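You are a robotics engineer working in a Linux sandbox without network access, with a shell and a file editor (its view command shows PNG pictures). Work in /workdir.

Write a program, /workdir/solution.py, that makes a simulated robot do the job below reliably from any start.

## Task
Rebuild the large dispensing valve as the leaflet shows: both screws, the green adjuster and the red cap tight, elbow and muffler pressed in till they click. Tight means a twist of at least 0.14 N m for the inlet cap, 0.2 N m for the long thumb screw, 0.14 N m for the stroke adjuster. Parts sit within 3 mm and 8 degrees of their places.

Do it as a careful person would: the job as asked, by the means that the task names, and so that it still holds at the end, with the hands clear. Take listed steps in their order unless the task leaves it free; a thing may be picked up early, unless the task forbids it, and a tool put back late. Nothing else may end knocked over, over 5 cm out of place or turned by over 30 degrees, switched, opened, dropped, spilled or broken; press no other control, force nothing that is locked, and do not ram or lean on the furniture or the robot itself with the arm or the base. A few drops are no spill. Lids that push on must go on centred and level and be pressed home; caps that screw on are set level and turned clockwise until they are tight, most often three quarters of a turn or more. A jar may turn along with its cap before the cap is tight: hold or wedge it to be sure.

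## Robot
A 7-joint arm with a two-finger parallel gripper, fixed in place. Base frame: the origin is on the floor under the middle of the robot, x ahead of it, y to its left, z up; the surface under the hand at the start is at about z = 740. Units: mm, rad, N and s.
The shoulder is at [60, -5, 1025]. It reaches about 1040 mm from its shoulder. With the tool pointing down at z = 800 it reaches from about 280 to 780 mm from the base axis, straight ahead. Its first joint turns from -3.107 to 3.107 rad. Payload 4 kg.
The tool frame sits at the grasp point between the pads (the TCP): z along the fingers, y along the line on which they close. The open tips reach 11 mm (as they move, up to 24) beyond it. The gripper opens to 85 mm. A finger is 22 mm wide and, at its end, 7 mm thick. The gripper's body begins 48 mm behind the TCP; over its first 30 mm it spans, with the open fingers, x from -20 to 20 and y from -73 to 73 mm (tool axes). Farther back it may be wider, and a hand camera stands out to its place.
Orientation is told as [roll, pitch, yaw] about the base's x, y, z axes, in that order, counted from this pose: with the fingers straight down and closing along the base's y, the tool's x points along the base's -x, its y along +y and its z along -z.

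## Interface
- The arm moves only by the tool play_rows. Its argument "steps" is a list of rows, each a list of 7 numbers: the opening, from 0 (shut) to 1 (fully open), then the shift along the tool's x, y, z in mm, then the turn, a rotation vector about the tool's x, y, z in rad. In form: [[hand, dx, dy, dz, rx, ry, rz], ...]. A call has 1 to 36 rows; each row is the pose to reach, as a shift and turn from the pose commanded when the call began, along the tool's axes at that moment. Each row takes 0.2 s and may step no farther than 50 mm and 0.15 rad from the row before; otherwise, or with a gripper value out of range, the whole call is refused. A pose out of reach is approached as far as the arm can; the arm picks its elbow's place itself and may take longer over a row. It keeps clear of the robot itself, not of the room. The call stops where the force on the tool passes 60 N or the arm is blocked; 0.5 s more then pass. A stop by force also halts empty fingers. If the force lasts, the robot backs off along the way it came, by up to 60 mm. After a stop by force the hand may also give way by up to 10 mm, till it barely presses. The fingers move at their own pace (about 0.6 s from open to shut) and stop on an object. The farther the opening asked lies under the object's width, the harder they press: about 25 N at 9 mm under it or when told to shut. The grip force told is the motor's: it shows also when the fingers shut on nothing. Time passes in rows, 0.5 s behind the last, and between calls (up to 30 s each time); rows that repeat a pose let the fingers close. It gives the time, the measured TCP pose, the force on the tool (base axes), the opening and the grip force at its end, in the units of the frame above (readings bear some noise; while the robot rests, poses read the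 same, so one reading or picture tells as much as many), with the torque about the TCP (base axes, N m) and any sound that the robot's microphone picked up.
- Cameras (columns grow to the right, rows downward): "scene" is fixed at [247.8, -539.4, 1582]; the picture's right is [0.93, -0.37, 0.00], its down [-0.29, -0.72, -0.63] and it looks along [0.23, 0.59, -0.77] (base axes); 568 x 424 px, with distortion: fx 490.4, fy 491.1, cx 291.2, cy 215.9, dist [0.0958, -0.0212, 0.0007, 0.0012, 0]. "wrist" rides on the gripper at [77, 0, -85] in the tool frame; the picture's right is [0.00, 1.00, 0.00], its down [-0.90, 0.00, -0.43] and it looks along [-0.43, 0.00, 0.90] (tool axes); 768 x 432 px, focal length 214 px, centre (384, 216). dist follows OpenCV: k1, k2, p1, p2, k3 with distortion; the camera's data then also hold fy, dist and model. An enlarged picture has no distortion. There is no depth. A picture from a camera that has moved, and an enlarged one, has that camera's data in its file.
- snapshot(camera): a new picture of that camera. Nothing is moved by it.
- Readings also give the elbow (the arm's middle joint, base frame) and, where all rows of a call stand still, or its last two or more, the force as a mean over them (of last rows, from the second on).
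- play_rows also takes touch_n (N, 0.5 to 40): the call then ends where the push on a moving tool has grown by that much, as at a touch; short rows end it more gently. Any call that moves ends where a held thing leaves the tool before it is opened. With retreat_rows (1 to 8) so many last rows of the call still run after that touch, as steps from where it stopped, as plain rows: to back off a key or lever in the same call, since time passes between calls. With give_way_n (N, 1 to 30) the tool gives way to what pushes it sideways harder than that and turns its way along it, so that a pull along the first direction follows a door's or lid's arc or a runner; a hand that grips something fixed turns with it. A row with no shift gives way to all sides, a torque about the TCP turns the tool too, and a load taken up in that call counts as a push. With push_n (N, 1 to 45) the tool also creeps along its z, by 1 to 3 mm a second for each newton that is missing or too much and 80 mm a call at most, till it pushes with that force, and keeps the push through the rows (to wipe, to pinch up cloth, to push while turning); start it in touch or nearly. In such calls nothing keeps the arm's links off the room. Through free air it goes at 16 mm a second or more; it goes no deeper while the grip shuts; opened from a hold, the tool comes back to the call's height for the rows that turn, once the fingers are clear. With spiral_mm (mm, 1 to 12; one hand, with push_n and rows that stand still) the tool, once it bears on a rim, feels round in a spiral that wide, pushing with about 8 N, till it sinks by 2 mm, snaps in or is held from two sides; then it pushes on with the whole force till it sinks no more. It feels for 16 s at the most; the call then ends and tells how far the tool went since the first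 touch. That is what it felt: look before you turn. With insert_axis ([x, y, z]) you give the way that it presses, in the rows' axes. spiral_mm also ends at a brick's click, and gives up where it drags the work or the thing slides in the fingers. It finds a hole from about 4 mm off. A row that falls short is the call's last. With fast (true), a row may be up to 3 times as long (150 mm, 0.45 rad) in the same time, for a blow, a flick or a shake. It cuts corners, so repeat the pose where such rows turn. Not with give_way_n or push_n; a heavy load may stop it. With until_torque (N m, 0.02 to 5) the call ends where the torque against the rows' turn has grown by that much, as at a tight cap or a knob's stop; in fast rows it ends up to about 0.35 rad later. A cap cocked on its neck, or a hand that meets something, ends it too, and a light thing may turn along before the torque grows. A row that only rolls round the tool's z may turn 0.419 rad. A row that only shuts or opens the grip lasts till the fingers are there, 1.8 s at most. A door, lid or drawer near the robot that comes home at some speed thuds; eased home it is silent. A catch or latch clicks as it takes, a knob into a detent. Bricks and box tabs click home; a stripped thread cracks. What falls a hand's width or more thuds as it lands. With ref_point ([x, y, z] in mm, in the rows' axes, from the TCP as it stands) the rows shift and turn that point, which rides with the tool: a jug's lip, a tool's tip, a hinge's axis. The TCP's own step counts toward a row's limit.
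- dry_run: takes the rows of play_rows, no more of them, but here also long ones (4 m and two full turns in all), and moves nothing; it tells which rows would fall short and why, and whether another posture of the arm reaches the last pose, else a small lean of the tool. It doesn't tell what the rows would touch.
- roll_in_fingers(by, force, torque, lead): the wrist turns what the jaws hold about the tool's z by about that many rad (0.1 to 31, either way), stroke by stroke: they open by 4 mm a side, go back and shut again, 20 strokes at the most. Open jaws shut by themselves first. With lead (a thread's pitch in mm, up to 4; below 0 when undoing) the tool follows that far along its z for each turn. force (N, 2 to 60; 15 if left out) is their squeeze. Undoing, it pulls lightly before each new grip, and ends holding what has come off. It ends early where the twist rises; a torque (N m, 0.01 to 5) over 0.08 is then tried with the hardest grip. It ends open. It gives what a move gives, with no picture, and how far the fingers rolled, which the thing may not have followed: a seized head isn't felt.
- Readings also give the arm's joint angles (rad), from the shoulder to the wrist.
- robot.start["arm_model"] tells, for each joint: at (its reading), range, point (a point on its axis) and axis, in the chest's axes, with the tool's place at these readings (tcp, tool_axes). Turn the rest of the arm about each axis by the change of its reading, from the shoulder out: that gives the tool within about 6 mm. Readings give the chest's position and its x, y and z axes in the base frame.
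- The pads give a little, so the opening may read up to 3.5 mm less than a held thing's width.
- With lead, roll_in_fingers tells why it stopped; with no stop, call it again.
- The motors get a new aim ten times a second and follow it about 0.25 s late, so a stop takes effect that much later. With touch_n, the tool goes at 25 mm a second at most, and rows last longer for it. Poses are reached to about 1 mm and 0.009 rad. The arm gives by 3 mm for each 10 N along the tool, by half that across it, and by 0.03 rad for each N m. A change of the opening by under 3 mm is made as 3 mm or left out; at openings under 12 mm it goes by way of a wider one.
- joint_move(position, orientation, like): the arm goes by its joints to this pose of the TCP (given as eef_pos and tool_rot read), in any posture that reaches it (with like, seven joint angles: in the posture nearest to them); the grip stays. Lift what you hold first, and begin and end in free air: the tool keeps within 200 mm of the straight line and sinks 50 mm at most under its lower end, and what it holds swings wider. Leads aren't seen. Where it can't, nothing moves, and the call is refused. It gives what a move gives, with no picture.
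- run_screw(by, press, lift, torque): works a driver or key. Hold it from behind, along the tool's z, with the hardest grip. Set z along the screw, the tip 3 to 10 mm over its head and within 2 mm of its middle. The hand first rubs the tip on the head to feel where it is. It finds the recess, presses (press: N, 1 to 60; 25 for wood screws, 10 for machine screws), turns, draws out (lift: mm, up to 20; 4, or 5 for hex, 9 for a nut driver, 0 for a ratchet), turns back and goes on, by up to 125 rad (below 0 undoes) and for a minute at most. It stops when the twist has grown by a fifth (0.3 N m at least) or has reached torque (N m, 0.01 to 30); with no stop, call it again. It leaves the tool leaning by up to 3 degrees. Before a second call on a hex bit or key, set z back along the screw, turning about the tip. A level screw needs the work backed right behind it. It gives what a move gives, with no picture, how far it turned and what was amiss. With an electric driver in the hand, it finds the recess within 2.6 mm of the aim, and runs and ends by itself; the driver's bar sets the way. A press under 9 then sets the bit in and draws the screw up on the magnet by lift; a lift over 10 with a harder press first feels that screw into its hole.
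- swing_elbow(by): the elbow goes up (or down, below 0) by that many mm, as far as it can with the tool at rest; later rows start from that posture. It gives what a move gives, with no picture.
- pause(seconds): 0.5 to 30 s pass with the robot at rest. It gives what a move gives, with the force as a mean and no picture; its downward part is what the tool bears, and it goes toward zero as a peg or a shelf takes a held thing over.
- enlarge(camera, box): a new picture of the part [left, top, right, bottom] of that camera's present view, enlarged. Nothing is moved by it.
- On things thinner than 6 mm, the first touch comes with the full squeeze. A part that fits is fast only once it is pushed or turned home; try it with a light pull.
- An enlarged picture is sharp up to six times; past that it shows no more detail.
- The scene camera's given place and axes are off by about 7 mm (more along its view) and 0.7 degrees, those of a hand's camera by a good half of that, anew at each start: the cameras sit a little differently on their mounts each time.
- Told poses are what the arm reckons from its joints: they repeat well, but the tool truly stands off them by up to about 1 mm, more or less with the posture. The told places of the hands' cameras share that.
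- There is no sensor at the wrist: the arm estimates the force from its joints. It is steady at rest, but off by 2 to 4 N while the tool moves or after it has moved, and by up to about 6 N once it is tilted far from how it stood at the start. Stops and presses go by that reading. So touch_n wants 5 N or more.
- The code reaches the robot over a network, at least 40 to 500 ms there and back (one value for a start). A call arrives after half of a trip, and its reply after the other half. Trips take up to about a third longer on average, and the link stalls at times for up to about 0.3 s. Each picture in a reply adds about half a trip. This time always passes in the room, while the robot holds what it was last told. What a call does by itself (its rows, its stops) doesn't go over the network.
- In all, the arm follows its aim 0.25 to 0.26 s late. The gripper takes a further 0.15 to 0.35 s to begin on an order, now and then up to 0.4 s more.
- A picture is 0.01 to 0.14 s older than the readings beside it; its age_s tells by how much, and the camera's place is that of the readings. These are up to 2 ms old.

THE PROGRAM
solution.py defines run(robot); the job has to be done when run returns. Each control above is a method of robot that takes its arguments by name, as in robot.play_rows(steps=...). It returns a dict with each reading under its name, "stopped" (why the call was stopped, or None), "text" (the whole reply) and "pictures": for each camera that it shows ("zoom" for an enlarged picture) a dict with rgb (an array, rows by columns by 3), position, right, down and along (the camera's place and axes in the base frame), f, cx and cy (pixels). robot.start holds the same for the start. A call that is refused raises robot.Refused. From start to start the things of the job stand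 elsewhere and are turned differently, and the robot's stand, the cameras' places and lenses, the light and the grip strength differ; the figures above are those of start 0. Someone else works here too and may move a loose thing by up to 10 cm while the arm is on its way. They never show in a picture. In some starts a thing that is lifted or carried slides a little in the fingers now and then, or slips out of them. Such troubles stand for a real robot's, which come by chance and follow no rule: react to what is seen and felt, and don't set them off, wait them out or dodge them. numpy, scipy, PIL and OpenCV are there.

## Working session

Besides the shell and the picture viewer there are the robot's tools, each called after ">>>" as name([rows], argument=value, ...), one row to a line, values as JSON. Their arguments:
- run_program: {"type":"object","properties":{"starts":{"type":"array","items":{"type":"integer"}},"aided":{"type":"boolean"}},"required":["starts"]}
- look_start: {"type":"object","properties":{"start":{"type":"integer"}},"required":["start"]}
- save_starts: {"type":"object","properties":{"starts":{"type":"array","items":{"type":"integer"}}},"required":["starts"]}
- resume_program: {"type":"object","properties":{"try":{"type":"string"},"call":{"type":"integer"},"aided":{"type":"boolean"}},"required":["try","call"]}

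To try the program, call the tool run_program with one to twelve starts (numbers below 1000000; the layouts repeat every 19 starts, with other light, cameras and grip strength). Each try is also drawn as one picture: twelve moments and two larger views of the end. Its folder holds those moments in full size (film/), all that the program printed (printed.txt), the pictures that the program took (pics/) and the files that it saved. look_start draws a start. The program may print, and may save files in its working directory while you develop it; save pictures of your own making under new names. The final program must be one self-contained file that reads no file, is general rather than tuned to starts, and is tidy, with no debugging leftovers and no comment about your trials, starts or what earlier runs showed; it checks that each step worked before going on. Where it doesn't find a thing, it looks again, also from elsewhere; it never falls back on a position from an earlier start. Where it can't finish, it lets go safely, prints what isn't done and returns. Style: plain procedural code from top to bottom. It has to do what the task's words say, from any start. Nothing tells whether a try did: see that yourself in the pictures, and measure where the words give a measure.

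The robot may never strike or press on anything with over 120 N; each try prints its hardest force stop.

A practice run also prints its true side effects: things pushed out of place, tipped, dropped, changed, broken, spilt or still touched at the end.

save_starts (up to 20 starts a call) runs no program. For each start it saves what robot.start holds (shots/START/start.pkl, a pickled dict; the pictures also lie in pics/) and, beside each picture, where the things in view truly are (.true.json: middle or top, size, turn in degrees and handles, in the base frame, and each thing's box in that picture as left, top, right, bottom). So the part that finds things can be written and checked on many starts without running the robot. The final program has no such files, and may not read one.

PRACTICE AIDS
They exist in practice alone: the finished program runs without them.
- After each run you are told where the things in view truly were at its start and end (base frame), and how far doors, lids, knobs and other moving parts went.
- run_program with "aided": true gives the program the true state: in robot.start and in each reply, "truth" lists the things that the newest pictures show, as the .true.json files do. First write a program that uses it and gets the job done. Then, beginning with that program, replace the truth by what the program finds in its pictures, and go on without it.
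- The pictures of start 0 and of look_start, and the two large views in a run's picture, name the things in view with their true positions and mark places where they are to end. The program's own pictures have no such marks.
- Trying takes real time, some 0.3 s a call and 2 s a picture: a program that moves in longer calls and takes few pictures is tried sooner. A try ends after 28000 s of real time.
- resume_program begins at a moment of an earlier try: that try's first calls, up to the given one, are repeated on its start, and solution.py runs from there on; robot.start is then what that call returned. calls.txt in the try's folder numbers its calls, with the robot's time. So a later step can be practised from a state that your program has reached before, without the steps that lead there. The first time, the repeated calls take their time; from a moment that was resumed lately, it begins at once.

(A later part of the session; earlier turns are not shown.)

```bash
cd /workdir; cat src/f_look.py src/g_find.py
```

```text
# ---------------------------------------------------------------- taking pictures

def look(points, margin=10.0):
    """A picture from the hand, enlarged to hold the points and a margin (in mm) round them."""
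    wide = SimpleNamespace(pose=tool_now() @ state.camera @ state.mount, f=state.focal, centre=state.frame / 2)
    pixels = project(wide, points)
    spans = np.ptp(pixels, axis=0) + 2 * margin * abs(pixels_per_mm(wide, np.mean(points, axis=0)))
    half = np.clip(max(spans / state.frame), 1 / 6, 1) * state.frame / 2
    middle = np.clip((pixels.min(axis=0) + pixels.max(axis=0)) / 2, half, state.frame - half)
    return enlarged(middle, half)


def enlarged(middle, half):
    reply = state.robot.enlarge(camera="wrist", box=np.r_[middle - half, middle + half].tolist())
    view = view_of(reply["pictures"]["zoom"])
    view.covers = [(fingers(state.reply["gripper_width"]), tool_now())]
    return view


def viewpoint(target, yaw, slant, distance):
    """The tool's pose that shows a point from a distance, along a ray that slants from upright."""
    tool = tool_pose((0, 0, 0), yaw, 0.36 - slant)
    ray = tool[:3, :3] @ [-math.sin(0.36), 0, math.cos(0.36)]
    return pose_of(target - distance * ray - apply(tool, state.camera[:3, 3])) @ tool


def calibrate():
    """Finds the camera's true place on the hand, and the valve's, from pictures taken all round the valve."""
    valve = state.things["valve"]
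    middle, sights = apply(valve.pose, [25, 0, 0]), []
    for quarters, slant, distance in ((1, 0.55, 230), (1, 0.1, 215), (2, 0.15, 230), (2, 0.6, 250),
                                      (3, 0.55, 230), (3, 0.1, 215)):
        travel(within_reach(viewpoint(middle, quarters * PI / 2, slant, distance)))
        view = look(apply(valve.pose, valve.model.hull))
        pose = search(view, valve.model, [valve.pose], 14, view.covers)[0]
        pose, match = refine([view], valve.model, pose, (5, 5, 5, 0.015, 0.015, 0.03), covers=view.covers)
        if match > 0.3:
            sights.append((view, pose) + edge_equations(view, valve.model, pose, 2, view.covers))
    if len(sights) < 4:
        raise Unfinished("the valve can't be measured")

    def unpack(x):
        return pose_of(x[:3], spin(x[3:6])), turned_about(pose_of(x[6:9]) @ valve.pose, valve.pose[:3, 3], x[9])

    def misfit(x):
        mount, pose = unpack(x)
        misses = [x / [4, 4, 4, 0.01, 0.01, 0.01, 20, 20, 0.5, 0.1]]
        for view, seen, points, offsets, rates, weights in sights:
            seeming = view.pose @ np.linalg.inv(view.told @ mount) @ pose @ np.linalg.inv(seen)
            misses.append((((apply(seeming, points) - points) * rates).sum(axis=1) - offsets)
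                          * np.sqrt(8 * weights / weights.sum()))
        return np.concatenate(misses)

    state.mount, valve.pose = unpack(optimize.least_squares(misfit, np.zeros(10), x_scale="jac").x)
    note("mount", state.mount, "valve", valve.pose, len(sights))


# ---------------------------------------------------------------- finding things

# Colours as ranges of log(red / green), log(blue / green) and log(green), each less that of the table's wood.
COLOURS = {
    "wood": (-0.06, 0.07, -0.09, 0.09, -0.9, 0.3), "red": (0.3, 3, -0.2, 0.6, -3, 3),
    "orange": (0.13, 0.6, -2, -0.14, -3, 3), "yellow": (-0.2, 0.2, -3, -0.33, -0.7, 3),
    "brass": (-0.22, 0.25, -0.9, -0.07, -3, 3), "tan": (-0.1, 0.06, -0.25, 0.02, 0.08, 3),
    "green": (-3, -0.22, -1, 0.1, -3, 3), "blue": (-3, -0.22, 0.33, 3, -3, 3),
    "white": (-0.25, 0, 0.07, 0.36, -0.25, 3), "dark": (-0.35, 0.05, 0.05, 0.5, -5, -0.4),
    "slate": (-0.3, 0.03, 0.05, 0.45, -5, 3), "metal": (-0.25, -0.02, 0.04, 0.36, -5, 3),
}


def tints(view):
    logs = np.log(cv2.GaussianBlur(view.rgb.astype(np.float32), (0, 0), 0.8) + 6)
    return np.dstack([logs[..., 0] - logs[..., 1], logs[..., 2] - logs[..., 1], logs[..., 1]])


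def learn_wood(views):
    """The tint of the table: the commonest warm one in the pictures."""
    values = np.vstack([tints(view)[::6, ::6, :2].reshape(-1, 2) for view in views])
    values = values[values[:, 0] - values[:, 1] > 0.12]
    state.wood = np.median(values, axis=0)


def colour_map(view, colour):
    """How well each pixel fits a colour, from 0 to 1."""
    if not view.maps:
        values = tints(view) - np.r_[state.wood, 0].astype(np.float32)
        small = values[::4, ::4]
        wooden = (np.hypot(small[..., 0], small[..., 1]) < 0.08).astype(np.float32) + 1e-6
        light = cv2.blur(small[..., 2] * wooden, (45, 45)) + 0.02 * np.average(small[..., 2], weights=wooden)
        values[..., 2] -= cv2.resize(light / (cv2.blur(wooden, (45, 45)) + 0.02), values.shape[1::-1])
        view.maps = {"tints": values}
    if colour not in view.maps:
        low, high = np.reshape(COLOURS[colour], (3, 2)).T.astype(np.float32)
        inside = np.minimum(view.maps["tints"] - low, high - view.maps["tints"]) / np.float32([0.06, 0.08, 0.14])
        view.maps[colour] = np.clip(0.5 + inside.min(axis=2), 0, 1)
    return view.maps[colour]


def mean_fit(view, colour, points):
    """The mean fit of a colour over points (last axis but one), leaving out those that the picture misses."""
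    pixels = project(view, points)
    shown = in_frame(view, pixels, 0)
    return (sample(colour_map(view, colour), pixels) * shown).sum(axis=-1) / np.maximum(
        shown.sum(axis=-1), 0.7 * shown.shape[-1])


def colour_score(view, points, colours):
    """How well coloured points agree with the picture; a rare colour counts for more than its share."""
    kinds, counts = np.unique(colours, return_counts=True)
    fits = [mean_fit(view, colour, points[..., colours == colour, :]) for colour in kinds]
    return np.exp(np.average(np.log(np.array(fits) + 0.05), axis=0, weights=np.sqrt(counts)))


def fence(points, gap, count):
    """Points evenly round the outline of flat points, a gap outside it."""
    corners = cv2.convexHull((points[:, None] + circle(gap, 0, gap)[0][:, :2]).reshape(-1, 2).astype(np.float32))[:, 0]
    corners = np.vstack([corners, corners[:1]])
    lengths = np.r_[0, np.cumsum(np.linalg.norm(np.diff(corners, axis=0), axis=1))]
    places = np.linspace(0, lengths[-1], count, endpoint=False)
    return np.c_[np.interp(places, lengths, corners[:, 0]), np.interp(places, lengths, corners[:, 1])]


def likeness(view, model, pose, covers=()):
    """How well a placed model agrees with a picture in its edges and in its colours."""
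    eye = view.pose[:3, 3]
    _, pixels, normals = seen_edges(view, model, pose, covers)
    shown = in_sight(model, model.skin, unapply(pose, eye))
    for other, other_pose in covers:
        shown &= in_sight(other, unapply(other_pose, apply(pose, model.skin)), unapply(other_pose, eye))
    if len(pixels) < 8 or shown.sum() < 8:
        return 0.0, 0.0
    blur = 1.0 if pixels_per_mm(view, pose[:3, 3]) < 3.5 else 2.0
    return (max(0.0, float(edge_scores(view, pixels, normals, np.zeros((1, 2)), blur)[0])),
            float(colour_score(view, apply(pose, model.skin[shown]), model.colours[shown])))


def is_round(kind, pose):
    return abs(pose[2, 2]) > 0.9 and kind not in ("valve", "low rack", "tall rack", "plate", "cylinder", "cover", "elbow")


def rough_places(view, kind, rest):
    """The likeliest poses of a resting thing in a picture, by its colours and the wood round it."""
    model = MODELS[kind]
    shown = np.flatnonzero(in_sight(model, model.skin, unapply(rest, 400 * UP)))
    shown = np.concatenate([np.random.default_rng(0).permutation(shown[model.colours[shown] == colour])[:24]
                            for colour in set(model.colours[shown])])
    skin, colours = apply(rest, model.skin[shown]), model.colours[shown]
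    outer = apply(rest, model.hull)
    border = np.c_[fence(outer[:, :2], 5, 20), np.full(20, min(outer[:, 2].max(), 25))]
    step = float(np.clip(np.ptp(outer[:, :2], axis=0).min() / 6, 2.5, 6))
    size = view.rgb.shape[1::-1]
    stride = step * view.f / (view.pose[2, 3] - TABLE)
    pixels = np.stack(np.meshgrid(np.arange(0, size[0], stride), np.arange(0, size[1], stride)), -1).reshape(-1, 2)
    key = np.linalg.norm(skin[:, :2] - skin[colours == colours[0], :2].mean(axis=0), axis=1)
    key = np.flatnonzero(colours == colours[0])[key[colours == colours[0]].argmin()]
    pixels = pixels[sample(colour_map(view, colours[key]), pixels) > 0.3]
    if not len(pixels):
        return []
    anchors, found = on_plane(view, pixels, TABLE + skin[key, 2]), []
    for yaw in [0] if is_round(kind, rest) else np.arange(30) * PI / 15:
        turn = pose_of(axes=spin(yaw * UP))
        places = (anchors - apply(turn, skin[key]))[:, None]
        scores = colour_score(view, places + apply(turn, skin), colours) * mean_fit(view, "wood", places + apply(turn, border))
        found += [(scores[k], pose_of(places[k, 0]) @ turn @ rest) for k in np.argsort(-scores)[:12] if scores[k] > 0.12]
    return [SimpleNamespace(view=view, kind=kind, pose=pose, score=score) for score, pose in found]


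def middle_of(thing):
    return apply(thing.pose, MODELS[thing.kind].hull.mean(axis=0))


def fit_resting(view, kind, pose, reach, sway):
    """Fits a resting thing's place and turn to a picture, from a pose that is off by up to reach and sway."""
    model, middle = MODELS[kind], apply(pose, MODELS[kind].hull.mean(axis=0))
    turns = [0] if is_round(kind, pose) else np.linspace(-sway, sway, 5)
    pose = search(view, model, [turned_about(pose, middle, turn) for turn in turns], reach, view.covers)[0]
    return refine([view], model, pose, (3, 3, 0.05, 0.002, 0.002, 0.1 if len(turns) > 1 else 0.002),
                  reaches=(4, 3, 2), covers=view.covers)[0]


def sightings(views, kind, rests, count=6):
    """Fitted and scored guesses at where a thing is, the best first."""
    rough = [guess for view in views for rest in rests for guess in rough_places(view, kind, rest)]
    chosen = []
    for guess in sorted(rough, key=lambda guess: -guess.score):
        if len(chosen) < count and not any(
                other.view is guess.view and np.linalg.norm(middle_of(other) - middle_of(guess)) < 15
                and apart(other.pose, guess.pose)[1] < 0.5 for other in chosen):
            chosen.append(guess)
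    for guess in chosen:
        guess.rough = guess.score
        guess.pose = fit_resting(guess.view, kind, guess.pose, 7, 0.2)
        edges, colours = likeness(guess.view, MODELS[kind], guess.pose, guess.view.covers)
        pixels = project(guess.view, apply(guess.pose, MODELS[kind].hull[::3]))
        border = on_plane(guess.view, fence(pixels, 4 * pixels_per_mm(guess.view, guess.pose[:3, 3]), 40), TABLE)
        guess.parts = edges, colours, mean_fit(guess.view, "wood", border)
        guess.score = edges * colours * math.sqrt(mean_fit(guess.view, "wood", border))
    return sorted(chosen, key=lambda guess: -guess.score)
```

```bash
cd /workdir; cat src/h_handle.py src/i_job.py src/z_dev.py
```

```text
# ---------------------------------------------------------------- planning grasps

def grasp_spec(width, height, x=0.0, turns=None, lean=0.0, squeeze=10.0):
    """Where a part is held, the turns that leave it in its place (None: any), and how far the hand may lean there."""
    return SimpleNamespace(width=width, point=np.array([x, 0, height]), turns=turns, lean=lean, squeeze=squeeze)


GRASPS = {
    "strainer": grasp_spec(14.3, 25), "cap": grasp_spec(28, 19), "seat": grasp_spec(21, 16),
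    "lantern ring": grasp_spec(21, 13.5), "packing": grasp_spec(21, 10), "plate": grasp_spec(44, 9, turns=(0, PI)),
    "cylinder": grasp_spec(44, 30, turns=(0, PI)), "buffer ring": grasp_spec(28, 11, squeeze=3),
    "piston": grasp_spec(14, 84.5, lean=0.95), "spring": grasp_spec(19.7, 20), "cup": grasp_spec(25.2, 9),
    "cover": grasp_spec(44, 12, x=-18, turns=(0,)), "screw": grasp_spec(24.8, 112.5, lean=0.95),
    "adjuster": grasp_spec(28.2, 45, lean=0.95), "elbow": grasp_spec(25.4, 28, x=6.2, turns=(0,), lean=0.95),
    "muffler": grasp_spec(17.1, 35, lean=0.95),
}
PAD_DEPTH, HOVER = 6.0, 14.0


def hull_of(thing):
    return apply(thing.pose, thing.model.hull)


def tips_height(tool, width):
    return lowest(fingers(width).solids, tool)


def grasp_at(thing, yaw, tilt):
    """The tool's pose that holds a thing at its grasp point, or as near over it as the table allows."""
    spec = GRASPS[thing.kind]
    tool = tool_pose((0, 0, 0), yaw, tilt)
    tool[:3, 3] = apply(thing.pose, spec.point) - (tip_reach(spec.width) - PAD_DEPTH) * tool[:3, 2]
    return raised(tool, max(0.0, TABLE + 2 - tips_height(tool, spec.width)))


def closing_yaws(thing):
    """The yaws at which the fingers can close on a thing."""
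    if thing.kind == "elbow":
        across = thing.pose[:3, 0]
    elif GRASPS[thing.kind].turns:
        across = thing.pose[:3, 1]
    elif abs(thing.pose[2, 2]) < 0.9:
        across = np.cross(thing.pose[:3, 2], UP)
    else:
        return PI / 2 + np.arange(20) * PI / 10
    return heading(across) + np.array([-PI / 2, PI / 2])


def open_width(thing, tool, points):
    """The widest handy opening for a grasp, and the room that it leaves."""
    width = GRASPS[thing.kind].width
    for spare in (24, 16, 10):
        room = min(hand_room(raised(tool, rise), width + spare, points) for rise in (0, 25, 55))
        if room > 5:
            break
    return width + spare, room


def grasps(thing, points):
    """The ways to take a thing, each with a cost for leaning and for lack of room."""
    points, found = points[np.linalg.norm(points[:, :2] - thing.pose[:2, 3], axis=1) < 380], []
    yaws = closing_yaws(thing)
    for yaw in yaws:
        for tilt in (0, 0.2, -0.2, 0.35, -0.35, 0.5, -0.5, 0.65, -0.65, 0.8, -0.8):
            tool = grasp_at(thing, yaw, tilt)
            if reachable(tool) and reachable(raised(tool, 55)):
                opening, room = open_width(thing, tool, points)
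                if room > 1:
                    found.append(SimpleNamespace(tool=tool, opening=opening, grip=np.linalg.inv(tool) @ thing.pose,
                                                 cost=abs(tilt) + 3 / room + 0.08 * abs(roll_of(tool) - PI)))
                    if len(yaws) > 2 and thing.pose[2, 2] > 0:
                        break
    return sorted(found, key=lambda grasp: grasp.cost)


def socket(host, x, seat, mouth, entry=None, turn=0.0, slack=1.5):
    """A place on a host, x along it, with the heights (in its frame) of the seated foot, the rim and the way in.

    The foot may stay above its seat by the slack, where a thread or a catch holds it up.
    """
    return SimpleNamespace(host=host, pose=pose_of((x, 0, seat), spin(turn * UP)), mouth=mouth, slack=slack,
                           rise=(mouth if entry is None else entry) - seat + HOVER)


def release_pose(kind, grip, goal, mouth):
    """The tool's pose that brings a held thing to its goal, or as near as the fingers may come to the mouth."""
    tool = goal @ np.linalg.inv(grip)
    return raised(tool, max(0.0, mouth + 2.5 - tips_height(tool, GRASPS[kind].width)))


def plan_insertion(kind, options, place, points, turns):
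    """The cheapest pair of a grasp and a pose of the hand that puts a thing into a socket, or None."""
    host, spec, plans = state.things[place.host], GRASPS[kind], []
    for grasp in options:
        goal = host.pose @ place.pose
        tool = goal @ np.linalg.inv(grasp.grip)
        if abs(tilt_of(tool)) > spec.lean + 0.05 or abs(tool[2, 1]) > 0.1:
            continue
        for turn in turns or PI / 2 + np.arange(8) * PI / 4 - yaw_of(tool):
            spot = turned_about(goal, goal[:3, 3], turn)
            low = release_pose(kind, grasp.grip, spot, host.pose[2, 3] + place.mouth)
            high = raised(spot, place.rise) @ np.linalg.inv(grasp.grip)
            if reachable(low) and reachable(high):
                cost = grasp.cost + 1.2 * abs(tilt_of(low)) + 0.2 * abs(wrap(yaw_of(low) - PI / 2))
                plans.append(SimpleNamespace(grasp=grasp, cost=cost, low=low, high=high, place=place,
                                             spot=np.linalg.inv(host.pose) @ spot))
    for plan in sorted(plans, key=lambda plan: plan.cost):
        if min(hand_room(tool, spec.width + 8, points) for tool in (plan.low, plan.high)) > 1.5:
            return plan
    return None


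def plan_next(thing, place, points):
    """A plan that takes a thing into its socket or, failing that, stands a lying elbow in a rack."""
    options = grasps(thing, points)
    plan = plan_insertion(thing.kind, options, place, points, GRASPS[thing.kind].turns)
    if plan is None and thing.kind == "elbow" and thing.pose[2, 2] < 0.9:
        holes = [socket("tall rack", x, 31, 44) for x in (-62, 0, 62)] + [socket("low rack", 0, 6, 19)]
        plans = [plan_insertion("elbow", options, hole_, points, None) for hole_ in holes if hole_.host in state.things]
        plans = [plan for plan in plans if plan and reachable(tool_pose(plan.high[:3, 3] + 60 * UP, PI))]
        plan = min(plans, key=lambda plan: plan.cost, default=None)
    return plan


def free_spots(points, near):
    """Some roomy places on the table that are easy to reach, the best first."""
    grid = np.stack(np.meshgrid(np.arange(300, 680, 15.0), np.arange(-330, 331, 15.0)), -1).reshape(-1, 2)
    radius = np.linalg.norm(grid - SHOULDER[:2], axis=1)
    room = np.minimum(spatial.cKDTree(points[:, :2]).query(grid)[0], 110)
    worth = room - 0.15 * np.abs(radius - 480) - 0.03 * np.linalg.norm(grid - near[:2], axis=1)
    spots = []
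    for index in np.argsort(-worth):
        if all(np.linalg.norm(grid[index] - spot) > 70 for spot in spots) and len(spots) < 4:
            spots.append(grid[index])
    return spots


def plan_rest(thing, place, points):
    """A plan that sets a thing down elsewhere on the table, or another way up, so that it can go on from there."""
    options = grasps(thing, points)
    rests = [rest for rest in RESTS[thing.kind] if rest[2, 2] > thing.pose[2, 2] - 0.3]
    for spot in free_spots(points, thing.pose[:3, 3]):
        plans = []
        for grasp in options[:12]:
            for rest in rests:
                across = (rest @ np.linalg.inv(grasp.grip))[:3, 1]
                if GRASPS[thing.kind].turns is None:
                    rest = rest @ pose_of(axes=spin(UP * (PI / 2 - heading(grasp.grip[1, :3]))))
                    across = (rest @ np.linalg.inv(grasp.grip))[:3, 1]
                for roll in np.arange(1, 8) * PI / 4:
                    turn = bearing(spot) + roll + PI / 2 - heading(across)
                    goal = pose_of(np.r_[spot, TABLE], spin(turn * UP)) @ rest
                    low = goal @ np.linalg.inv(grasp.grip)
                    if abs(across[2]) < 0.3 and abs(tilt_of(low)) < 0.95 and reachable(low):
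                        plans.append(SimpleNamespace(grasp=grasp, low=low, goal=goal, cost=grasp.cost - 3 * rest[2, 2]
                                                     + abs(tilt_of(low)) + 0.1 * abs(roll - PI)))
        for plan in sorted(plans, key=lambda plan: plan.cost)[:16]:
            moved = SimpleNamespace(kind=thing.kind, pose=plan.goal)
            if (hand_room(plan.low, GRASPS[thing.kind].width + 8, points) > 5
                    and room_round(thing.model.solids, plan.goal, points) > 10
                    and (thing.pose[2, 2] < -0.9 or plan_next(moved, place, points))):
                return plan
    return None


# ---------------------------------------------------------------- picking up and setting down

def refit(view, thing, reach):
    """Fits a resting thing to a picture near where it is thought to be; tells whether it is there."""
    level = len(closing_yaws(thing)) > 2
    poses = [turned_about(thing.pose, hull_of(thing).mean(axis=0), turn)
             for turn in ([0] if level else np.linspace(-0.12, 0.12, 5))]
    pose, score = search(view, thing.model, poses, reach, view.covers)
    pose, match = refine([view], thing.model, pose, (3, 3, 0.05, 0.002, 0.002, 0.002 if level else 0.1),
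                         covers=view.covers)
    shot(view, "refit " + thing.kind, (thing.model, pose))
    note("refit", thing.kind, "score", score, "match", match, "moved", pose[:3, 3] - thing.pose[:3, 3])
    if match > 0.33:
        thing.pose = pose
    return match > 0.33


def pick(name, grasp):
    """Looks at a thing from over it, takes it and lifts it; tells whether it is in the hand."""
    thing = state.things[name]
    spec = GRASPS[thing.kind]
    state.opening = grasp.opening
    depth = hull_of(thing)[:, 2].max() - tips_height(grasp.tool, spec.width)
    hover = within_reach(raised(grasp.tool, depth + 35))
    if not travel(hover) or not refit(look(hull_of(thing), 18), thing, 12):
        return False
    yaw = min(closing_yaws(thing), key=lambda yaw: abs(wrap(yaw - yaw_of(grasp.tool))))
    tool = grasp_at(thing, yaw, tilt_of(grasp.tool))
    play(straight(state.aim, raised(tool, depth + 10), 15))
    if not glide(tool, 5, touch_n=12):
        note("stopped on the way down", state.reply["text"])
        glide(hover)
        return False
    note("at grasp", tool_now()[:3, 3] - tool[:3, 3], force_now())
    set_opening(spec.width - spec.squeeze)
    note("closed", name, state.reply["gripper_width"], state.reply["finger_force"], force_now())
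    state.held, state.grip = name, np.linalg.inv(tool_now()) @ thing.pose
    state.grip[:3, 3] -= [0, apply(state.grip, spec.point)[1], 0]
    glide(raised(state.aim, 55 if thing.kind == "screw" else 30), 15)
    return still_held()


def still_held():
    spec = GRASPS[state.things[state.held].kind]
    note("held?", state.reply["gripper_width"], state.reply["finger_force"], force_now())
    if -4 < state.reply["gripper_width"] - spec.width < 2.5:
        return True
    state.held = None
    return False


def let_go(pose):
    thing = state.things[state.held]
    thing.pose, state.held = pose, None
    set_opening(GRASPS[thing.kind].width + 8)
    glide(raised(state.aim, max(10.0, hull_of(thing)[:, 2].max() + 15 - tips_height(state.aim, 0))), 15)


def measure_grip(view):
    """Fits the held thing to a picture."""
    thing, tool = state.things[state.held], tool_now()
    frame = pose_of(apply(tool @ state.grip, GRASPS[thing.kind].point), tool[:3, :3])
    pose, match = refine([view], thing.model, tool @ state.grip, (1.0, 0.3, 0.5, 0.005, 0.03, 0.005), frame,
                         (10, 7, 5, 3, 2), view.covers)
    grip = np.linalg.inv(tool) @ pose
    note("grip", thing.kind, "match", match, "change", grip[:3, 3] - state.grip[:3, 3],
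         Rotation.from_matrix(grip[:3, :3] @ state.grip[:3, :3].T).as_rotvec())
    state.grip = grip


def set_down(name, plan):
    """Sets the held thing on the table."""
    if not travel(raised(plan.goal @ np.linalg.inv(state.grip), 20)) or not still_held():
        return False
    low = release_pose(state.things[name].kind, state.grip, raised(plan.goal, -0.5), TABLE - 1)
    glide(low, 2.5, touch_n=6)
    note("set down", tool_now()[:3, 3] - low[:3, 3], force_now())
    let_go(plan.goal)
    return True


def insert(name, plan, push=10.0):
    """Carries the held thing over its socket, aims by a picture of both and lowers it."""
    thing, place = state.things[name], plan.place
    host = state.things[place.host]

    def over(host_pose):
        return raised(host_pose @ plan.spot, place.rise) @ np.linalg.inv(state.grip)

    if not travel(over(host.pose)) or not still_held():
        return False
    mouth = apply(host.pose, [place.pose[0, 3], 0, place.mouth])
    view = look(np.vstack([apply(tool_now() @ state.grip, thing.model.hull), mouth + 20 * CORNERS * [1, 1, 0]]), 12)
    measure_grip(view)
    covers = view.covers + [(thing.model, tool_now() @ state.grip)]
    covers += [(other.model, other.pose) for key, other in state.things.items() if key in state.done and key != place.host]
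    host_pose, match = refine([view], host.model, host.pose, (0.5, 0.5, 0.05, 0.001, 0.001, 0.002), covers=covers)
    note("host", place.host, match, host_pose[:3, 3] - host.pose[:3, 3])
    shot(view, "insert " + name, (thing.model, tool_now() @ state.grip), (host.model, host_pose))
    goal = host_pose @ plan.spot
    low = release_pose(thing.kind, state.grip, goal, host_pose[2, 3] + place.mouth)
    glide(raised(over(host_pose), 4 - HOVER), 5)
    note("aim error", tool_now()[:3, 3] - state.aim[:3, 3], force_now())
    reached = glide(low, 2.5, touch_n=push)
    foot = unapply(host_pose, (tool_now() @ state.grip)[:3, 3])
    note("lowered", name, reached, state.reply["stopped"], "foot", foot, "short", tool_now()[:3, 3] - low[:3, 3], force_now(),
         state.reply["text"].split("chest axes")[1][50:])
    return True


# ---------------------------------------------------------------- the job

def bring(name, place):
    """Takes a thing from where it is and lowers it into its socket; the hand still holds it."""
    thing = state.things[name]
    for _ in range(4):
        t0 = time.process_time()
        plan = plan_next(thing, place, obstacles(name)) or plan_rest(thing, place, obstacles(name))
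        if plan is None:
            raise Unfinished("no plan for " + name)
        note("plan", name, "pick", yaw_of(plan.grasp.tool), tilt_of(plan.grasp.tool), "put", plan.low[:3, 3], yaw_of(plan.low), tilt_of(plan.low), time.process_time() - t0)
        if not pick(name, plan.grasp):
            raise Unfinished("failed " + name)
        if not hasattr(plan, "place"):
            set_down(name, plan)
        elif insert(name, plan):
            if plan.place is place:
                return plan
            let_go(state.things[plan.place.host].pose @ plan.spot)
    raise Unfinished("failed " + name)


def seat_part(name, place):
    plan = bring(name, place)
    let_go(state.things[place.host].pose @ plan.spot)
    state.done.append(name)
    peek(name)


def screw_in(name, place, torque, lead):
    plan = bring(name, place)
    for _ in range(4):
        state.reply = state.robot.roll_in_fingers(by=31, force=15, torque=torque, lead=lead)
        note({k: v for k, v in state.reply.items() if k not in ("text", "elbow", "chest position", "chest axes", "pictures")})
        if state.reply["stopped"]:
            break
    state.aim = tool_now()
    let_go(state.things[place.host].pose @ plan.spot)
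    state.done.append(name)
    peek(name)


def begin(robot):
    picture = robot.start["pictures"]["wrist"]
    state.robot, state.reply = robot, robot.start
    state.aim, state.opening, state.mount = tool_now(), FULLY_OPEN, np.eye(4)
    state.camera = np.linalg.inv(state.aim) @ view_of(picture).told
    state.focal, state.frame = picture["f"], np.array(picture["rgb"].shape[1::-1], float)
    state.things, state.done, state.clutter, state.held, state.grip = {}, [], np.zeros((0, 3)), None, None


def said():
    note({k: v for k, v in state.reply.items() if k not in ("text", "elbow", "chest position", "chest axes", "pictures", "joint angles", "tool_rot", "time_s")})


def press(name, place):
    plan = bring(name, place)
    said()
    let_go(tool_now() @ state.grip)
    peek(name)
    thing = state.things[name]
    top = apply(thing.pose, [0, 0, thing.model.hull[:, 2].max()])
    tool = tool_pose(top + tip_reach(0) * UP, PI / 2)
    travel(raised(tool, 20))
    set_opening(0)
    glide(raised(tool, 4))
    for k in range(14):
        glide(raised(state.aim, -2), 1)
        note(tool_now()[2, 3] - tool[2, 3], force_now(), [v for k, v in state.reply.items() if "sound" in k or "hear" in k], state.reply["text"].split("chest axes")[1][50:])
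        if force_now()[2] > 35:
            break
    glide(raised(tool, 20))
    set_opening(40)
    peek(name)


def roll(angle, sink=0.0, **options):
    """Turns the tool clockwise about its own axis while it sinks; tells whether it went all the way."""
    shares = np.linspace(0, 1, math.ceil(abs(angle) / 0.41) + 1)[1:]
    rows = [[state.opening / FULLY_OPEN, 0, 0, sink * share, 0, 0, angle * share] for share in shares.tolist()]
    state.reply = state.robot.play_rows(steps=rows, **options)
    state.aim = state.aim @ pose_of((0, 0, sink), spin(angle * UP))
    return not state.reply["stopped"]


def run(robot):
    state.robot, state.reply = robot, robot.start
    restore('/workdir/runs/012_start0/ck_00380.pkl')
    place = socket("cover", SCREW_X, -60, 26)
    plan = bring("screw 1", place)
    thing = state.things["screw 1"]
    def brief(tag):
        r = state.reply
        note(tag, r["stopped"], r["ft_torque"], r["contact_force"], r["joint angles"][2], r["joint angles"][6], tool_now()[:3, 3] - state.aim[:3, 3], r.get("fingers rolled"), r.get("strokes"), r.get("heard"))
    for stroke in range(9):
        t0 = time.time()
        set_opening(24.8 + 9)
        roll(roll_of(state.aim) - 5.8)
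        brief("back")
        set_opening(0)
        roll(0.4, 0.06 + (stroke == 0))
        brief("start")
        ok = roll(4.9, 4.9 / 2 / PI, until_torque=0.25)
        brief("turn %.0f" % (time.time() - t0))
        if not ok:
            break
    for k in range(2):
        state.reply = state.robot.roll_in_fingers(by=3, force=15, torque=0.3, lead=1.0)
        brief("rif")


# ---- dev only
import pickle, os, time, json
NM = {'carbide seat':'seat','lantern ring':'lantern ring','stem packing':'packing','isolator plate':'plate','air cylinder':'cylinder','buffer ring':'buffer ring','closing spring':'spring','spring cup':'cup','cylinder cover':'cover','inlet strainer':'strainer','needle piston':'piston','inlet cap':'cap','long thumb screw':'screw','stroke adjuster':'adjuster','air elbow':'elbow','exhaust muffler':'muffler'}
def _fmt(a):
    if isinstance(a, np.ndarray):
        if a.shape == (4, 4):
            return '<%s %s>' % (np.round(a[:3, 3], 2).tolist(), np.round(Rotation.from_matrix(a[:3, :3]).as_rotvec(), 4).tolist())
        return str(np.round(a, 3 if np.abs(a).max(initial=0) < 0.2 else 2).tolist())
    if isinstance(a, (float, np.floating)): return '%.2f' % a
    return str(a)
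def note(*args):
    print('[%5.0f]' % state.reply['time_s'], *map(_fmt, args), flush=True)
_shots = [0]
def shot(view, name, *placed):
    im = view.rgb.copy()
    for (model, pose), col in zip(placed, [(255, 0, 255), (0, 255, 0), (0, 255, 255), (255, 128, 0)] * 9):
        px = seen_edges(view, model, pose, getattr(view, 'covers', ()))[1]
        for u, v in px: cv2.circle(im, (int(round(u * 16)), int(round(v * 16))), 14, col, -1, cv2.LINE_AA, 4)
    _shots[0] += 1
    tag = 'o%03d_%s' % (_shots[0], name.replace(' ', '_'))
    cv2.imwrite(tag + '.jpg', im[..., ::-1])
    pickle.dump(dict(rgb=view.rgb, pose=view.pose, told=view.told, f=view.f, centre=view.centre, tool=tool_now(), width=state.reply['gripper_width'],
                     placed=[p for _, p in placed]), open(tag + '.pkl', 'wb'))
def checkpoint():
    d = {k: v for k, v in vars(state).items() if k not in ('robot', 'reply', 'things')}
    d['things'] = {k: {a: b for a, b in vars(t).items() if a != 'model'} for k, t in state.things.items()}
    pickle.dump(d, open('ck_%05d.pkl' % round(state.reply['time_s']), 'wb'))
def restore(path):
    d = pickle.load(open(path, 'rb'))
    vars(state).update(d)
    state.things = {k: SimpleNamespace(model=MODELS[t['kind']], **t) for k, t in d['things'].items()}
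def peek(name):
    t = state.things[name]
    view = look(apply(t.pose, t.model.hull), 25)
    shot(view, 'peek ' + name, (t.model, t.pose))
def seed_from_truth():
    for name, (kind, pose) in pickle.load(open('/workdir/seeds.pkl', 'rb'))[SEED].items():
        state.things[name] = SimpleNamespace(kind=kind, model=MODELS[kind], pose=pose)
SEED = 0
```

View /workdir/start0/pics/000_scene.png

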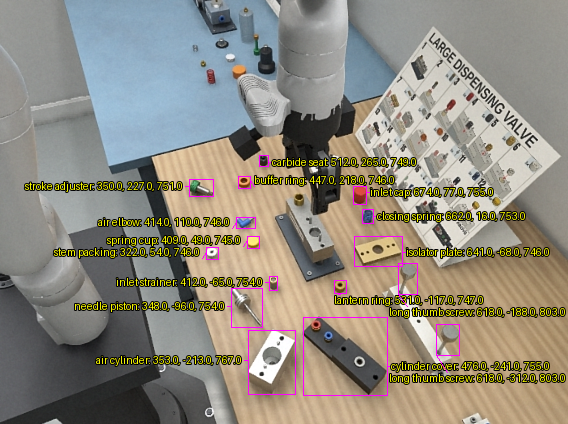

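```bash
cd /workdir; cat dv.py dl.py t_det.py ov.py; ls shots; ls runs; cat shots/0/pics/000_scene.true.json | head -60
```

```text
import pickle, numpy as np
from PIL import Image
def LP(run,n): return pickle.load(open(f'runs/{run}/{n}.pkl','rb'))
def sheet(ims,out,cols=2,scale=1.0):
    ims=[Image.fromarray(np.ascontiguousarray(i)) if isinstance(i,np.ndarray) else i for i in ims]
    w=int(max(i.width for i in ims)*scale); h=int(max(i.height for i in ims)*scale)
    rows=(len(ims)+cols-1)//cols
    M=Image.new('RGB',(w*cols,h*rows))
    for k,i in enumerate(ims): M.paste(i.resize((int(i.width*scale),int(i.height*scale)),Image.LANCZOS),((k%cols)*w,(k//cols)*h))
    M.save(out)
import cv2, json
SURV={s:f'007_start{s}' for s in (0,1,3,18)}|{s:f'008_start{s}' for s in (2,4,5,9,13,14,15,16)}
def truth(s):
    d={}
    for c in ('scene','wrist'):
        for t in json.load(open(f'shots/{s%19}/pics/000_{c}.true.json'))['things']: d[(t['name'],tuple(t['centre']))]=t
    return list(d.values())
import importlib, sys, glob
from dv import *
exec(open('solution.py').read(),globals())
state.reply={'time_s':0}
def LV(run,pat):
    f=sorted(glob.glob(f'runs/{run}/o*{pat}*.pkl'))[0]; d=pickle.load(open(f,'rb'))
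    return SimpleNamespace(rgb=d['rgb'],pose=d['pose'],told=d['told'],f=d['f'],centre=d['centre'],fields={},maps=None,covers=[(fingers(d['width']),d['tool'])],tool=d['tool'],placed=d['placed'])
def overlay(view,model,pose,im=None,col=(255,0,255),k=1):
    if im is None: im=cv2.resize(view.rgb,None,fx=k,fy=k,interpolation=cv2.INTER_CUBIC)
    _,px,_=seen_edges(view,model,pose)
    for u,v in (px+.5)*k-.5: cv2.circle(im,(int(round(u*16)),int(round(v*16))),12,col,-1,cv2.LINE_AA,4)
    return im
from dl import *
import time
def survey_views(s):
    state.mount=np.eye(4)
    vs=[view_of(LP(SURV[s],'s%d'%k)['pic']) for k in range(9)]
    for v in vs: v.covers=[]
    learn_wood(vs); return vs
def true_places(s):
    d={}
    for t in truth(s):
        if t['name'] in NM: d.setdefault(NM[t['name']],[]).append(np.array(t['centre']))
    sc=np.mean(d['screw'],0) if len({tuple(x) for x in d['screw']})==2 else None
    if sc is not None:
        d['tall rack']=[sc]; d['valve']=[sc+[-100,258,0]]; d['low rack']=[sc+[0,500,0]]
    return d
if __name__=='__main__':
  for s in map(int,sys.argv[1].split(',')):
    vs=survey_views(s); T=true_places(s); print('start',s,state.wood)
    for kind in sys.argv[2].split(',') if len(sys.argv)>2 else MODELS:
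        t0=time.time()
        rests=RESTS[kind] if kind=='elbow' else [pose_of((0,0,4))] if kind=='screw' else RESTS[kind][:1]
        G=sightings(vs,kind,rests)
        out=[]
        for g in G[:4]:
            ok='?' if kind not in T else '+' if min(np.linalg.norm(middle_of(g)[:2]-c[:2]) for c in T[kind])<22 else '-'
            out.append('%s%.2f(r%.2f e%.2f c%.2f w%.2f)'%(ok,g.score,g.rough,*g.parts))
        print('  %-12s %.1fs'%(kind,time.time()-t0),*out)
import sys,glob
from dv import *
run=sys.argv[1]; pats=sys.argv[2:]
fs=sorted({f for p in pats for f in glob.glob(f'runs/{run}/o*{p}*.jpg')})
from PIL import ImageDraw
ims=[]
for f in fs[:20]:
    i=Image.open(f).convert('RGB'); ImageDraw.Draw(i).text((4,4),f.split('/')[-1][:-4],fill=(255,255,0),font_size=26,stroke_width=2,stroke_fill=(0,0,0)); ims.append(i)
cols=1 if len(ims)==1 else 2 if len(ims)<=4 else 3 if len(ims)<=12 else 4
sheet(ims,'v/o.png',cols,{1:1.3,2:0.85,3:0.6,4:0.45}[cols])
0
1
10
11
12
13
14
15
16
17
18
2
3
4
5
6
7
8
9
002_start0
003_start0
004_start0
005_start0
006_start0
007_start0
007_start1
007_start14
007_start15
007_start18
007_start2
007_start3
007_start4
007_start5
007_start6
007_start7
007_start9
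008_start13
008_start14
008_start15
008_start16
008_start2
008_start4
008_start5
008_start9
009_start0
010_start0
011_start0
012_start0
013_start0
014_start0
015_start0
016_start0
017_start0
{"time_s": 0.0, "things": [{"name": "carbide seat", "centre": [512.0, 265.0, 749.0], "size": [21.0, 21.0, 18.0], "yaw": -171.0, "tilt": 0, "foot_top_z": [740.0, 758.0], "box": [259, 155, 268, 166]}, {"name": "lantern ring", "centre": [531.0, -117.0, 747.0], "size": [21.0, 21.0, 15.0], "yaw": -157.0, "tilt": 0, "foot_top_z": [740.0, 755.0], "box": [334, 280, 346, 293]}, {"name": "stem packing", "centre": [322.0, 54.0, 746.0], "size": [21.0, 21.0, 12.0], "yaw": 122.0, "tilt": 0, "foot_top_z": [740.0, 752.0], "box": [206, 247, 218, 259]}, {"name": "isolator plate", "centre": [641.0, -68.0, 746.0], "size": [84.0, 44.0, 12.0], "yaw": -3.0, "tilt": 0, "foot_top_z": [740.0, 752.0], "box": [354, 236, 402, 266]}, {"name": "air cylinder", "centre": [353.0, -213.0, 767.0], "size": [84.0, 44.0, 54.0], "yaw": 40.0, "tilt": 0, "foot_top_z": [740.0, 794.0], "box": [248, 330, 295, 394]}, {"name": "buffer ring", "centre": [447.0, 218.0, 746.0], "size": [28.0, 28.0, 12.0], "yaw": 150.0, "tilt": 0, "foot_top_z": [740.0, 752.0], "box": [238, 176, 250, 188]}, {"name": "closing spring", "centre": [662.0, 16.0, 753.0], "size": [20.0, 20.0, 26.0], "yaw": -165.0, "tilt": 0, "foot_top_z": [740.0, 766.0], "box": [362, 209, 373, 223]}, {"name": "spring cup", "centre": [409.0, 49.0, 745.0], "size": [25.0, 25.0, 11.0], "yaw": -129.0, "tilt": 0, "foot_top_z": [740.0, 751.0], "box": [247, 236, 259, 248]}, {"name": "cylinder cover", "centre": [476.0, -241.0, 755.0], "size": [154.0, 44.0, 31.0], "yaw": 113.0, "tilt": 0, "foot_top_z": [740.0, 771.0], "box": [303, 317, 387, 395]}, {"name": "inlet strainer", "centre": [412.0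, -65.0, 754.0], "size": [15.0, 15.0, 28.0], "yaw": 67.0, "tilt": 0, "foot_top_z": [740.0, 768.0], "box": [269, 276, 277, 290]}, {"name": "needle piston", "centre": [348.0, -96.0, 754.0], "size": [29.0, 29.0, 94.0], "yaw": -165.0, "tilt": 90, "foot_top_z": [740.0, 769.0], "box": [231, 288, 262, 327]}, {"name": "inlet cap", "centre": [674.0, 77.0, 755.0], "size": [28.0, 28.0, 30.0], "yaw": 119.0, "tilt": 0, "foot_top_z": [740.0, 770.0], "box": [353, 186, 366, 204]}, {"name": "long thumb screw", "centre": [618.0, -188.0, 803.0], "size": [25.0, 25.0, 119.0], "yaw": -90.0, "tilt": 0, "foot_top_z": [744.0, 863.0], "box": [398, 263, 417, 294]}, {"name": "long thumb screw", "centre": [618.0, -312.0, 803.0], "size": [25.0, 25.0, 119.0], "yaw": -90.0, "tilt": 0, "foot_top_z": [744.0, 863.0], "box": [436, 324, 459, 355]}, {"name": "stroke adjuster", "centre": [350.0, 227.0, 751.0], "size": [28.0, 28.0, 52.0], "yaw": -41.0, "tilt": 76, "foot_top_z": [731.0, 771.0], "box": [189, 179, 213, 196]}, {"name": "air elbow", "centre": [414.0, 110.0, 746.0], "size": [13.0, 26.0, 37.0], "yaw": 109.0, "tilt": 90, "foot_top_z": [739.0, 753.0], "box": [236, 217, 255, 228]}]}
```

>>> save_starts(starts=[19,20,21,22,23,24,25,26,27,28,29,30,31,32,33,34,35,36,37,1900])

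```text
shots/19: start.pkl, pics/000_scene.true.json, pics/000_wrist.true.json
shots/20: start.pkl, pics/000_scene.true.json, pics/000_wrist.true.json
shots/21: start.pkl, pics/000_scene.true.json, pics/000_wrist.true.json
shots/22: start.pkl, pics/000_scene.true.json, pics/000_wrist.true.json
shots/23: start.pkl, pics/000_scene.true.json, pics/000_wrist.true.json
shots/24: start.pkl, pics/000_scene.true.json, pics/000_wrist.true.json
shots/25: start.pkl, pics/000_scene.true.json, pics/000_wrist.true.json
shots/26: start.pkl, pics/000_scene.true.json, pics/000_wrist.true.json
shots/27: start.pkl, pics/000_scene.true.json, pics/000_wrist.true.json
shots/28: start.pkl, pics/000_scene.true.json, pics/000_wrist.true.json
shots/29: start.pkl, pics/000_scene.true.json, pics/000_wrist.true.json
shots/30: start.pkl, pics/000_scene.true.json, pics/000_wrist.true.json
shots/31: start.pkl, pics/000_scene.true.json, pics/000_wrist.true.json
shots/32: start.pkl, pics/000_scene.true.json, pics/000_wrist.true.json
shots/33: start.pkl, pics/000_scene.true.json, pics/000_wrist.true.json
shots/34: start.pkl, pics/000_scene.true.json, pics/000_wrist.true.json
shots/35: start.pkl, pics/000_scene.true.json, pics/000_wrist.true.json
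shots/36: start.pkl, pics/000_scene.true.json, pics/000_wrist.true.json
shots/37: start.pkl, pics/000_scene.true.json, pics/000_wrist.true.json
shots/1900: start.pkl, pics/000_scene.true.json, pics/000_wrist.true.json
```

```bash
cd /workdir; python3 - <<'E'
import json,pickle,numpy as np
for s in list(range(38))+[1900]:
    T={}
    for c in ('scene','wrist'):
        for t in json.load(open(f'shots/{s}/pics/000_{c}.true.json'))['things']: T[(t['name'],tuple(t['centre']))]=t
    st=pickle.load(open(f'shots/{s}/start.pkl','rb'))
    feet=sorted({t['foot_top_z'][0] for t in T.values() if t['tilt']==0})
    sc=[t['centre'] for t in T.values() if 'thumb' in t['name']]
    cyl=[t['centre']+[t['yaw']] for t in T.values() if 'air cyl' in t['name']]
    print(s,s%19,feet,sc[:1],cyl,st['eef_pos'],st['chest position'],round(st['pictures']['wrist']['f'],1),len(T))
E
```

```text
0 0 [740.0, 744.0] [[618.0, -188.0, 803.0]] [[353.0, -213.0, 767.0, 40.0]] [441.8, -127.6, 1094.0] [-0.0, -0.2, 1024.9] 214.2 16
1 1 [740.0, 744.0] [[618.0, -38.0, 803.0]] [[493.0, -24.0, 767.0, 76.0]] [479.8, -255.2, 1017.9] [0.0, -0.0, 1025.0] 214.2 16
2 2 [740.0, 744.0] [[618.0, -188.0, 803.0]] [[517.0, -289.0, 767.0, 162.0]] [418.5, 85.4, 1117.5] [-0.0, 0.1, 1024.8] 214.2 16
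3 3 [740.0, 744.0] [[568.0, -188.0, 803.0]] [[439.0, -127.0, 767.0, -175.0]] [470.2, -272.5, 1021.0] [0.1, -0.0, 1025.0] 214.2 16
4 4 [740.0, 744.0] [[718.0, -38.0, 803.0]] [[592.0, -207.0, 767.0, 170.0]] [266.0, 375.2, 1062.1] [0.1, 0.1, 1024.7] 214.2 16
5 5 [740.0, 744.0] [[618.0, -188.0, 803.0]] [[355.0, -209.0, 767.0, 32.0]] [343.3, 305.7, 1096.8] [0.1, -0.1, 1024.6] 214.2 16
6 6 [740.0, 744.0] [[568.0, -88.0, 803.0]] [[472.0, -128.0, 767.0, 151.0]] [425.2, 176.5, 1084.5] [-0.0, 0.1, 1024.8] 214.2 16
7 7 [740.0, 744.0] [[618.0, -188.0, 803.0]] [[453.0, -402.0, 767.0, -3.0]] [400.5, 178.4, 1082.5] [-0.1, 0.2, 1024.8] 214.2 16
8 8 [740.0, 744.0] [[618.0, -188.0, 803.0]] [[494.0, -375.0, 767.0, -47.0]] [443.2, 121.1, 1094.5] [0.0, 0.1, 1024.8] 214.2 16
9 9 [740.0, 744.0] [[718.0, -238.0, 803.0]] [[575.0, -407.0, 767.0, -63.0]] [485.8, 242.7, 1075.5] [-0.1, -0.0, 1024.6] 214.2 16
10 10 [740.0, 744.0] [[618.0, -138.0, 803.0]] [[353.0, -152.0, 767.0, -145.0]] [251.7, 280.3, 1110.0] [0.1, 0.1, 1024.9] 214.2 16
11 11 [740.0, 744.0] [[618.0, -138.0, 803.0]] [[629.0, -22.0, 767.0, -34.0]] [396.1, 136.1, 1036.1] [0.0, 0.1, 1024.8] 214.2 16
12 12 [740.0, 744.0] [[668.0, -238.0, 803.0]] [[411.0, -381.0, 767.0, -136.0]] [398.8, 228.9, 1126.5] [0.0, -0.1, 1024.7] 214.2 16
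13 13 [740.0, 744.0] [[718.0, -88.0, 803.0]] [[723.0, 69.0, 767.0, 2.0]] [454.5, 71.5, 1110.4] [0.0, 0.1, 1025.0] 214.2 16
14 14 [740.0, 744.0] [[668.0, -188.0, 803.0]] [[463.0, -321.0, 767.0, -139.0]] [468.3, 275.9, 1034.7] [-0.1, -0.0, 1024.8] 214.2 16
15 15 [740.0, 744.0] [[718.0, -88.0, 803.0]] [[444.0, 113.0, 767.0, 48.0]] [469.2, 126.2, 1052.7] [0.0, 0.1, 1024.8] 214.2 16
16 16 [740.0, 744.0] [[718.0, -138.0, 803.0]] [[631.0, -246.0, 767.0, -106.0]] [503.5, 19.7, 1051.1] [-0.2, 0.1, 1024.9] 214.2 16
17 17 [740.0, 744.0] [[618.0, -38.0, 803.0]] [[356.0, -72.0, 767.0, 86.0]] [240.3, 392.1, 1058.9] [-0.0, 0.1, 1024.8] 214.2 16
18 18 [740.0, 744.0] [[718.0, -238.0, 803.0]] [[559.0, -432.0, 767.0, -166.0]] [449.1, -306.1, 1056.5] [-0.1, -0.0, 1025.0] 214.2 16
19 0 [740.0, 744.0] [[618.0, -188.0, 803.0]] [[353.0, -213.0, 767.0, 40.0]] [458.4, -198.0, 1062.2] [0.0, -0.1, 1024.5] 214.2 16
20 1 [740.0, 744.0] [[618.0, -38.0, 803.0]] [[493.0, -24.0, 767.0, 76.0]] [460.0, 1.4, 1063.4] [-0.1, 0.0, 1024.8] 214.2 16
21 2 [740.0, 744.0] [[618.0, -188.0, 803.0]] [[517.0, -289.0, 767.0, 162.0]] [454.5, 70.1, 1097.3] [-0.0, -0.0, 1024.9] 214.2 16
22 3 [740.0, 744.0] [[568.0, -188.0, 803.0]] [[439.0, -127.0, 767.0, -175.0]] [365.8, 275.5, 1070.5] [-0.1, 0.0, 1024.7] 214.2 16
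23 4 [740.0, 744.0] [[718.0, -38.0, 803.0]] [[592.0, -207.0, 767.0, 170.0]] [268.8, 372.7, 1040.5] [-0.1, 0.0, 1024.8] 214.2 16
24 5 [740.0, 744.0] [[618.0, -188.0, 803.0]] [[355.0, -209.0, 767.0, 32.0]] [415.1, 197.9, 1099.9] [0.2, -0.0, 1024.7] 214.2 16
25 6 [740.0, 744.0] [[568.0, -88.0, 803.0]] [[472.0, -128.0, 767.0, 151.0]] [311.6, 326.5, 1032.4] [-0.1, -0.0, 1024.8] 214.2 16
26 7 [740.0, 744.0] [[618.0, -188.0, 803.0]] [[453.0, -402.0, 767.0, -3.0]] [366.0, -277.8, 1113.0] [0.0, 0.1, 1024.8] 214.2 16
27 8 [740.0, 744.0] [[618.0, -188.0, 803.0]] [[494.0, -375.0, 767.0, -47.0]] [449.8, 304.5, 1042.6] [0.0, 0.0, 1024.9] 214.2 16
28 9 [740.0, 744.0] [[718.0, -238.0, 803.0]] [[574.0, -407.0, 767.0, -63.0]] [431.1, 160.3, 1124.2] [-0.0, -0.0, 1024.8] 214.2 16
29 10 [740.0, 744.0] [[618.0, -138.0, 803.0]] [[353.0, -152.0, 767.0, -145.0]] [429.2, -164.4, 1109.8] [-0.2, -0.1, 1024.7] 214.2 16
30 11 [740.0, 744.0] [[618.0, -138.0, 803.0]] [[629.0, -22.0, 767.0, -34.0]] [359.9, -324.1, 1083.9] [0.1, 0.0, 1024.9] 214.2 16
31 12 [740.0, 744.0] [[668.0, -238.0, 803.0]] [[411.0, -381.0, 767.0, -136.0]] [427.5, -310.9, 1081.4] [-0.0, -0.1, 1024.8] 214.2 16
32 13 [740.0, 744.0] [[718.0, -88.0, 803.0]] [[723.0, 68.0, 767.0, 2.0]] [318.7, 331.2, 1091.0] [0.0, -0.1, 1024.9] 214.2 16
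33 14 [740.0, 744.0] [[668.0, -188.0, 803.0]] [[463.0, -321.0, 767.0, -139.0]] [440.6, -133.2, 1104.2] [-0.0, 0.0, 1024.5] 214.2 16
34 15 [740.0, 744.0] [[718.0, -88.0, 803.0]] [[444.0, 113.0, 767.0, 48.0]] [456.4, -59.8, 1064.7] [-0.1, -0.2, 1024.8] 214.2 16
35 16 [740.0, 744.0] [[718.0, -138.0, 803.0]] [[631.0, -246.0, 767.0, -106.0]] [491.6, -231.9, 1031.2] [-0.1, -0.1, 1024.9] 214.2 16
36 17 [740.0, 744.0] [[618.0, -38.0, 803.0]] [[356.0, -72.0, 767.0, 86.0]] [451.4, 241.8, 1081.2] [-0.0, 0.1, 1024.6] 214.2 16
37 18 [740.0, 744.0] [[718.0, -238.0, 803.0]] [[559.0, -432.0, 767.0, -166.0]] [458.1, -37.0, 1032.7] [-0.0, 0.1, 1025.0] 214.2 16
1900 0 [740.0, 744.0] [[618.0, -188.0, 803.0]] [[353.0, -213.0, 767.0, 40.0]] [452.0, -85.9, 1091.2] [0.0, -0.1, 1024.6] 214.2 16
```

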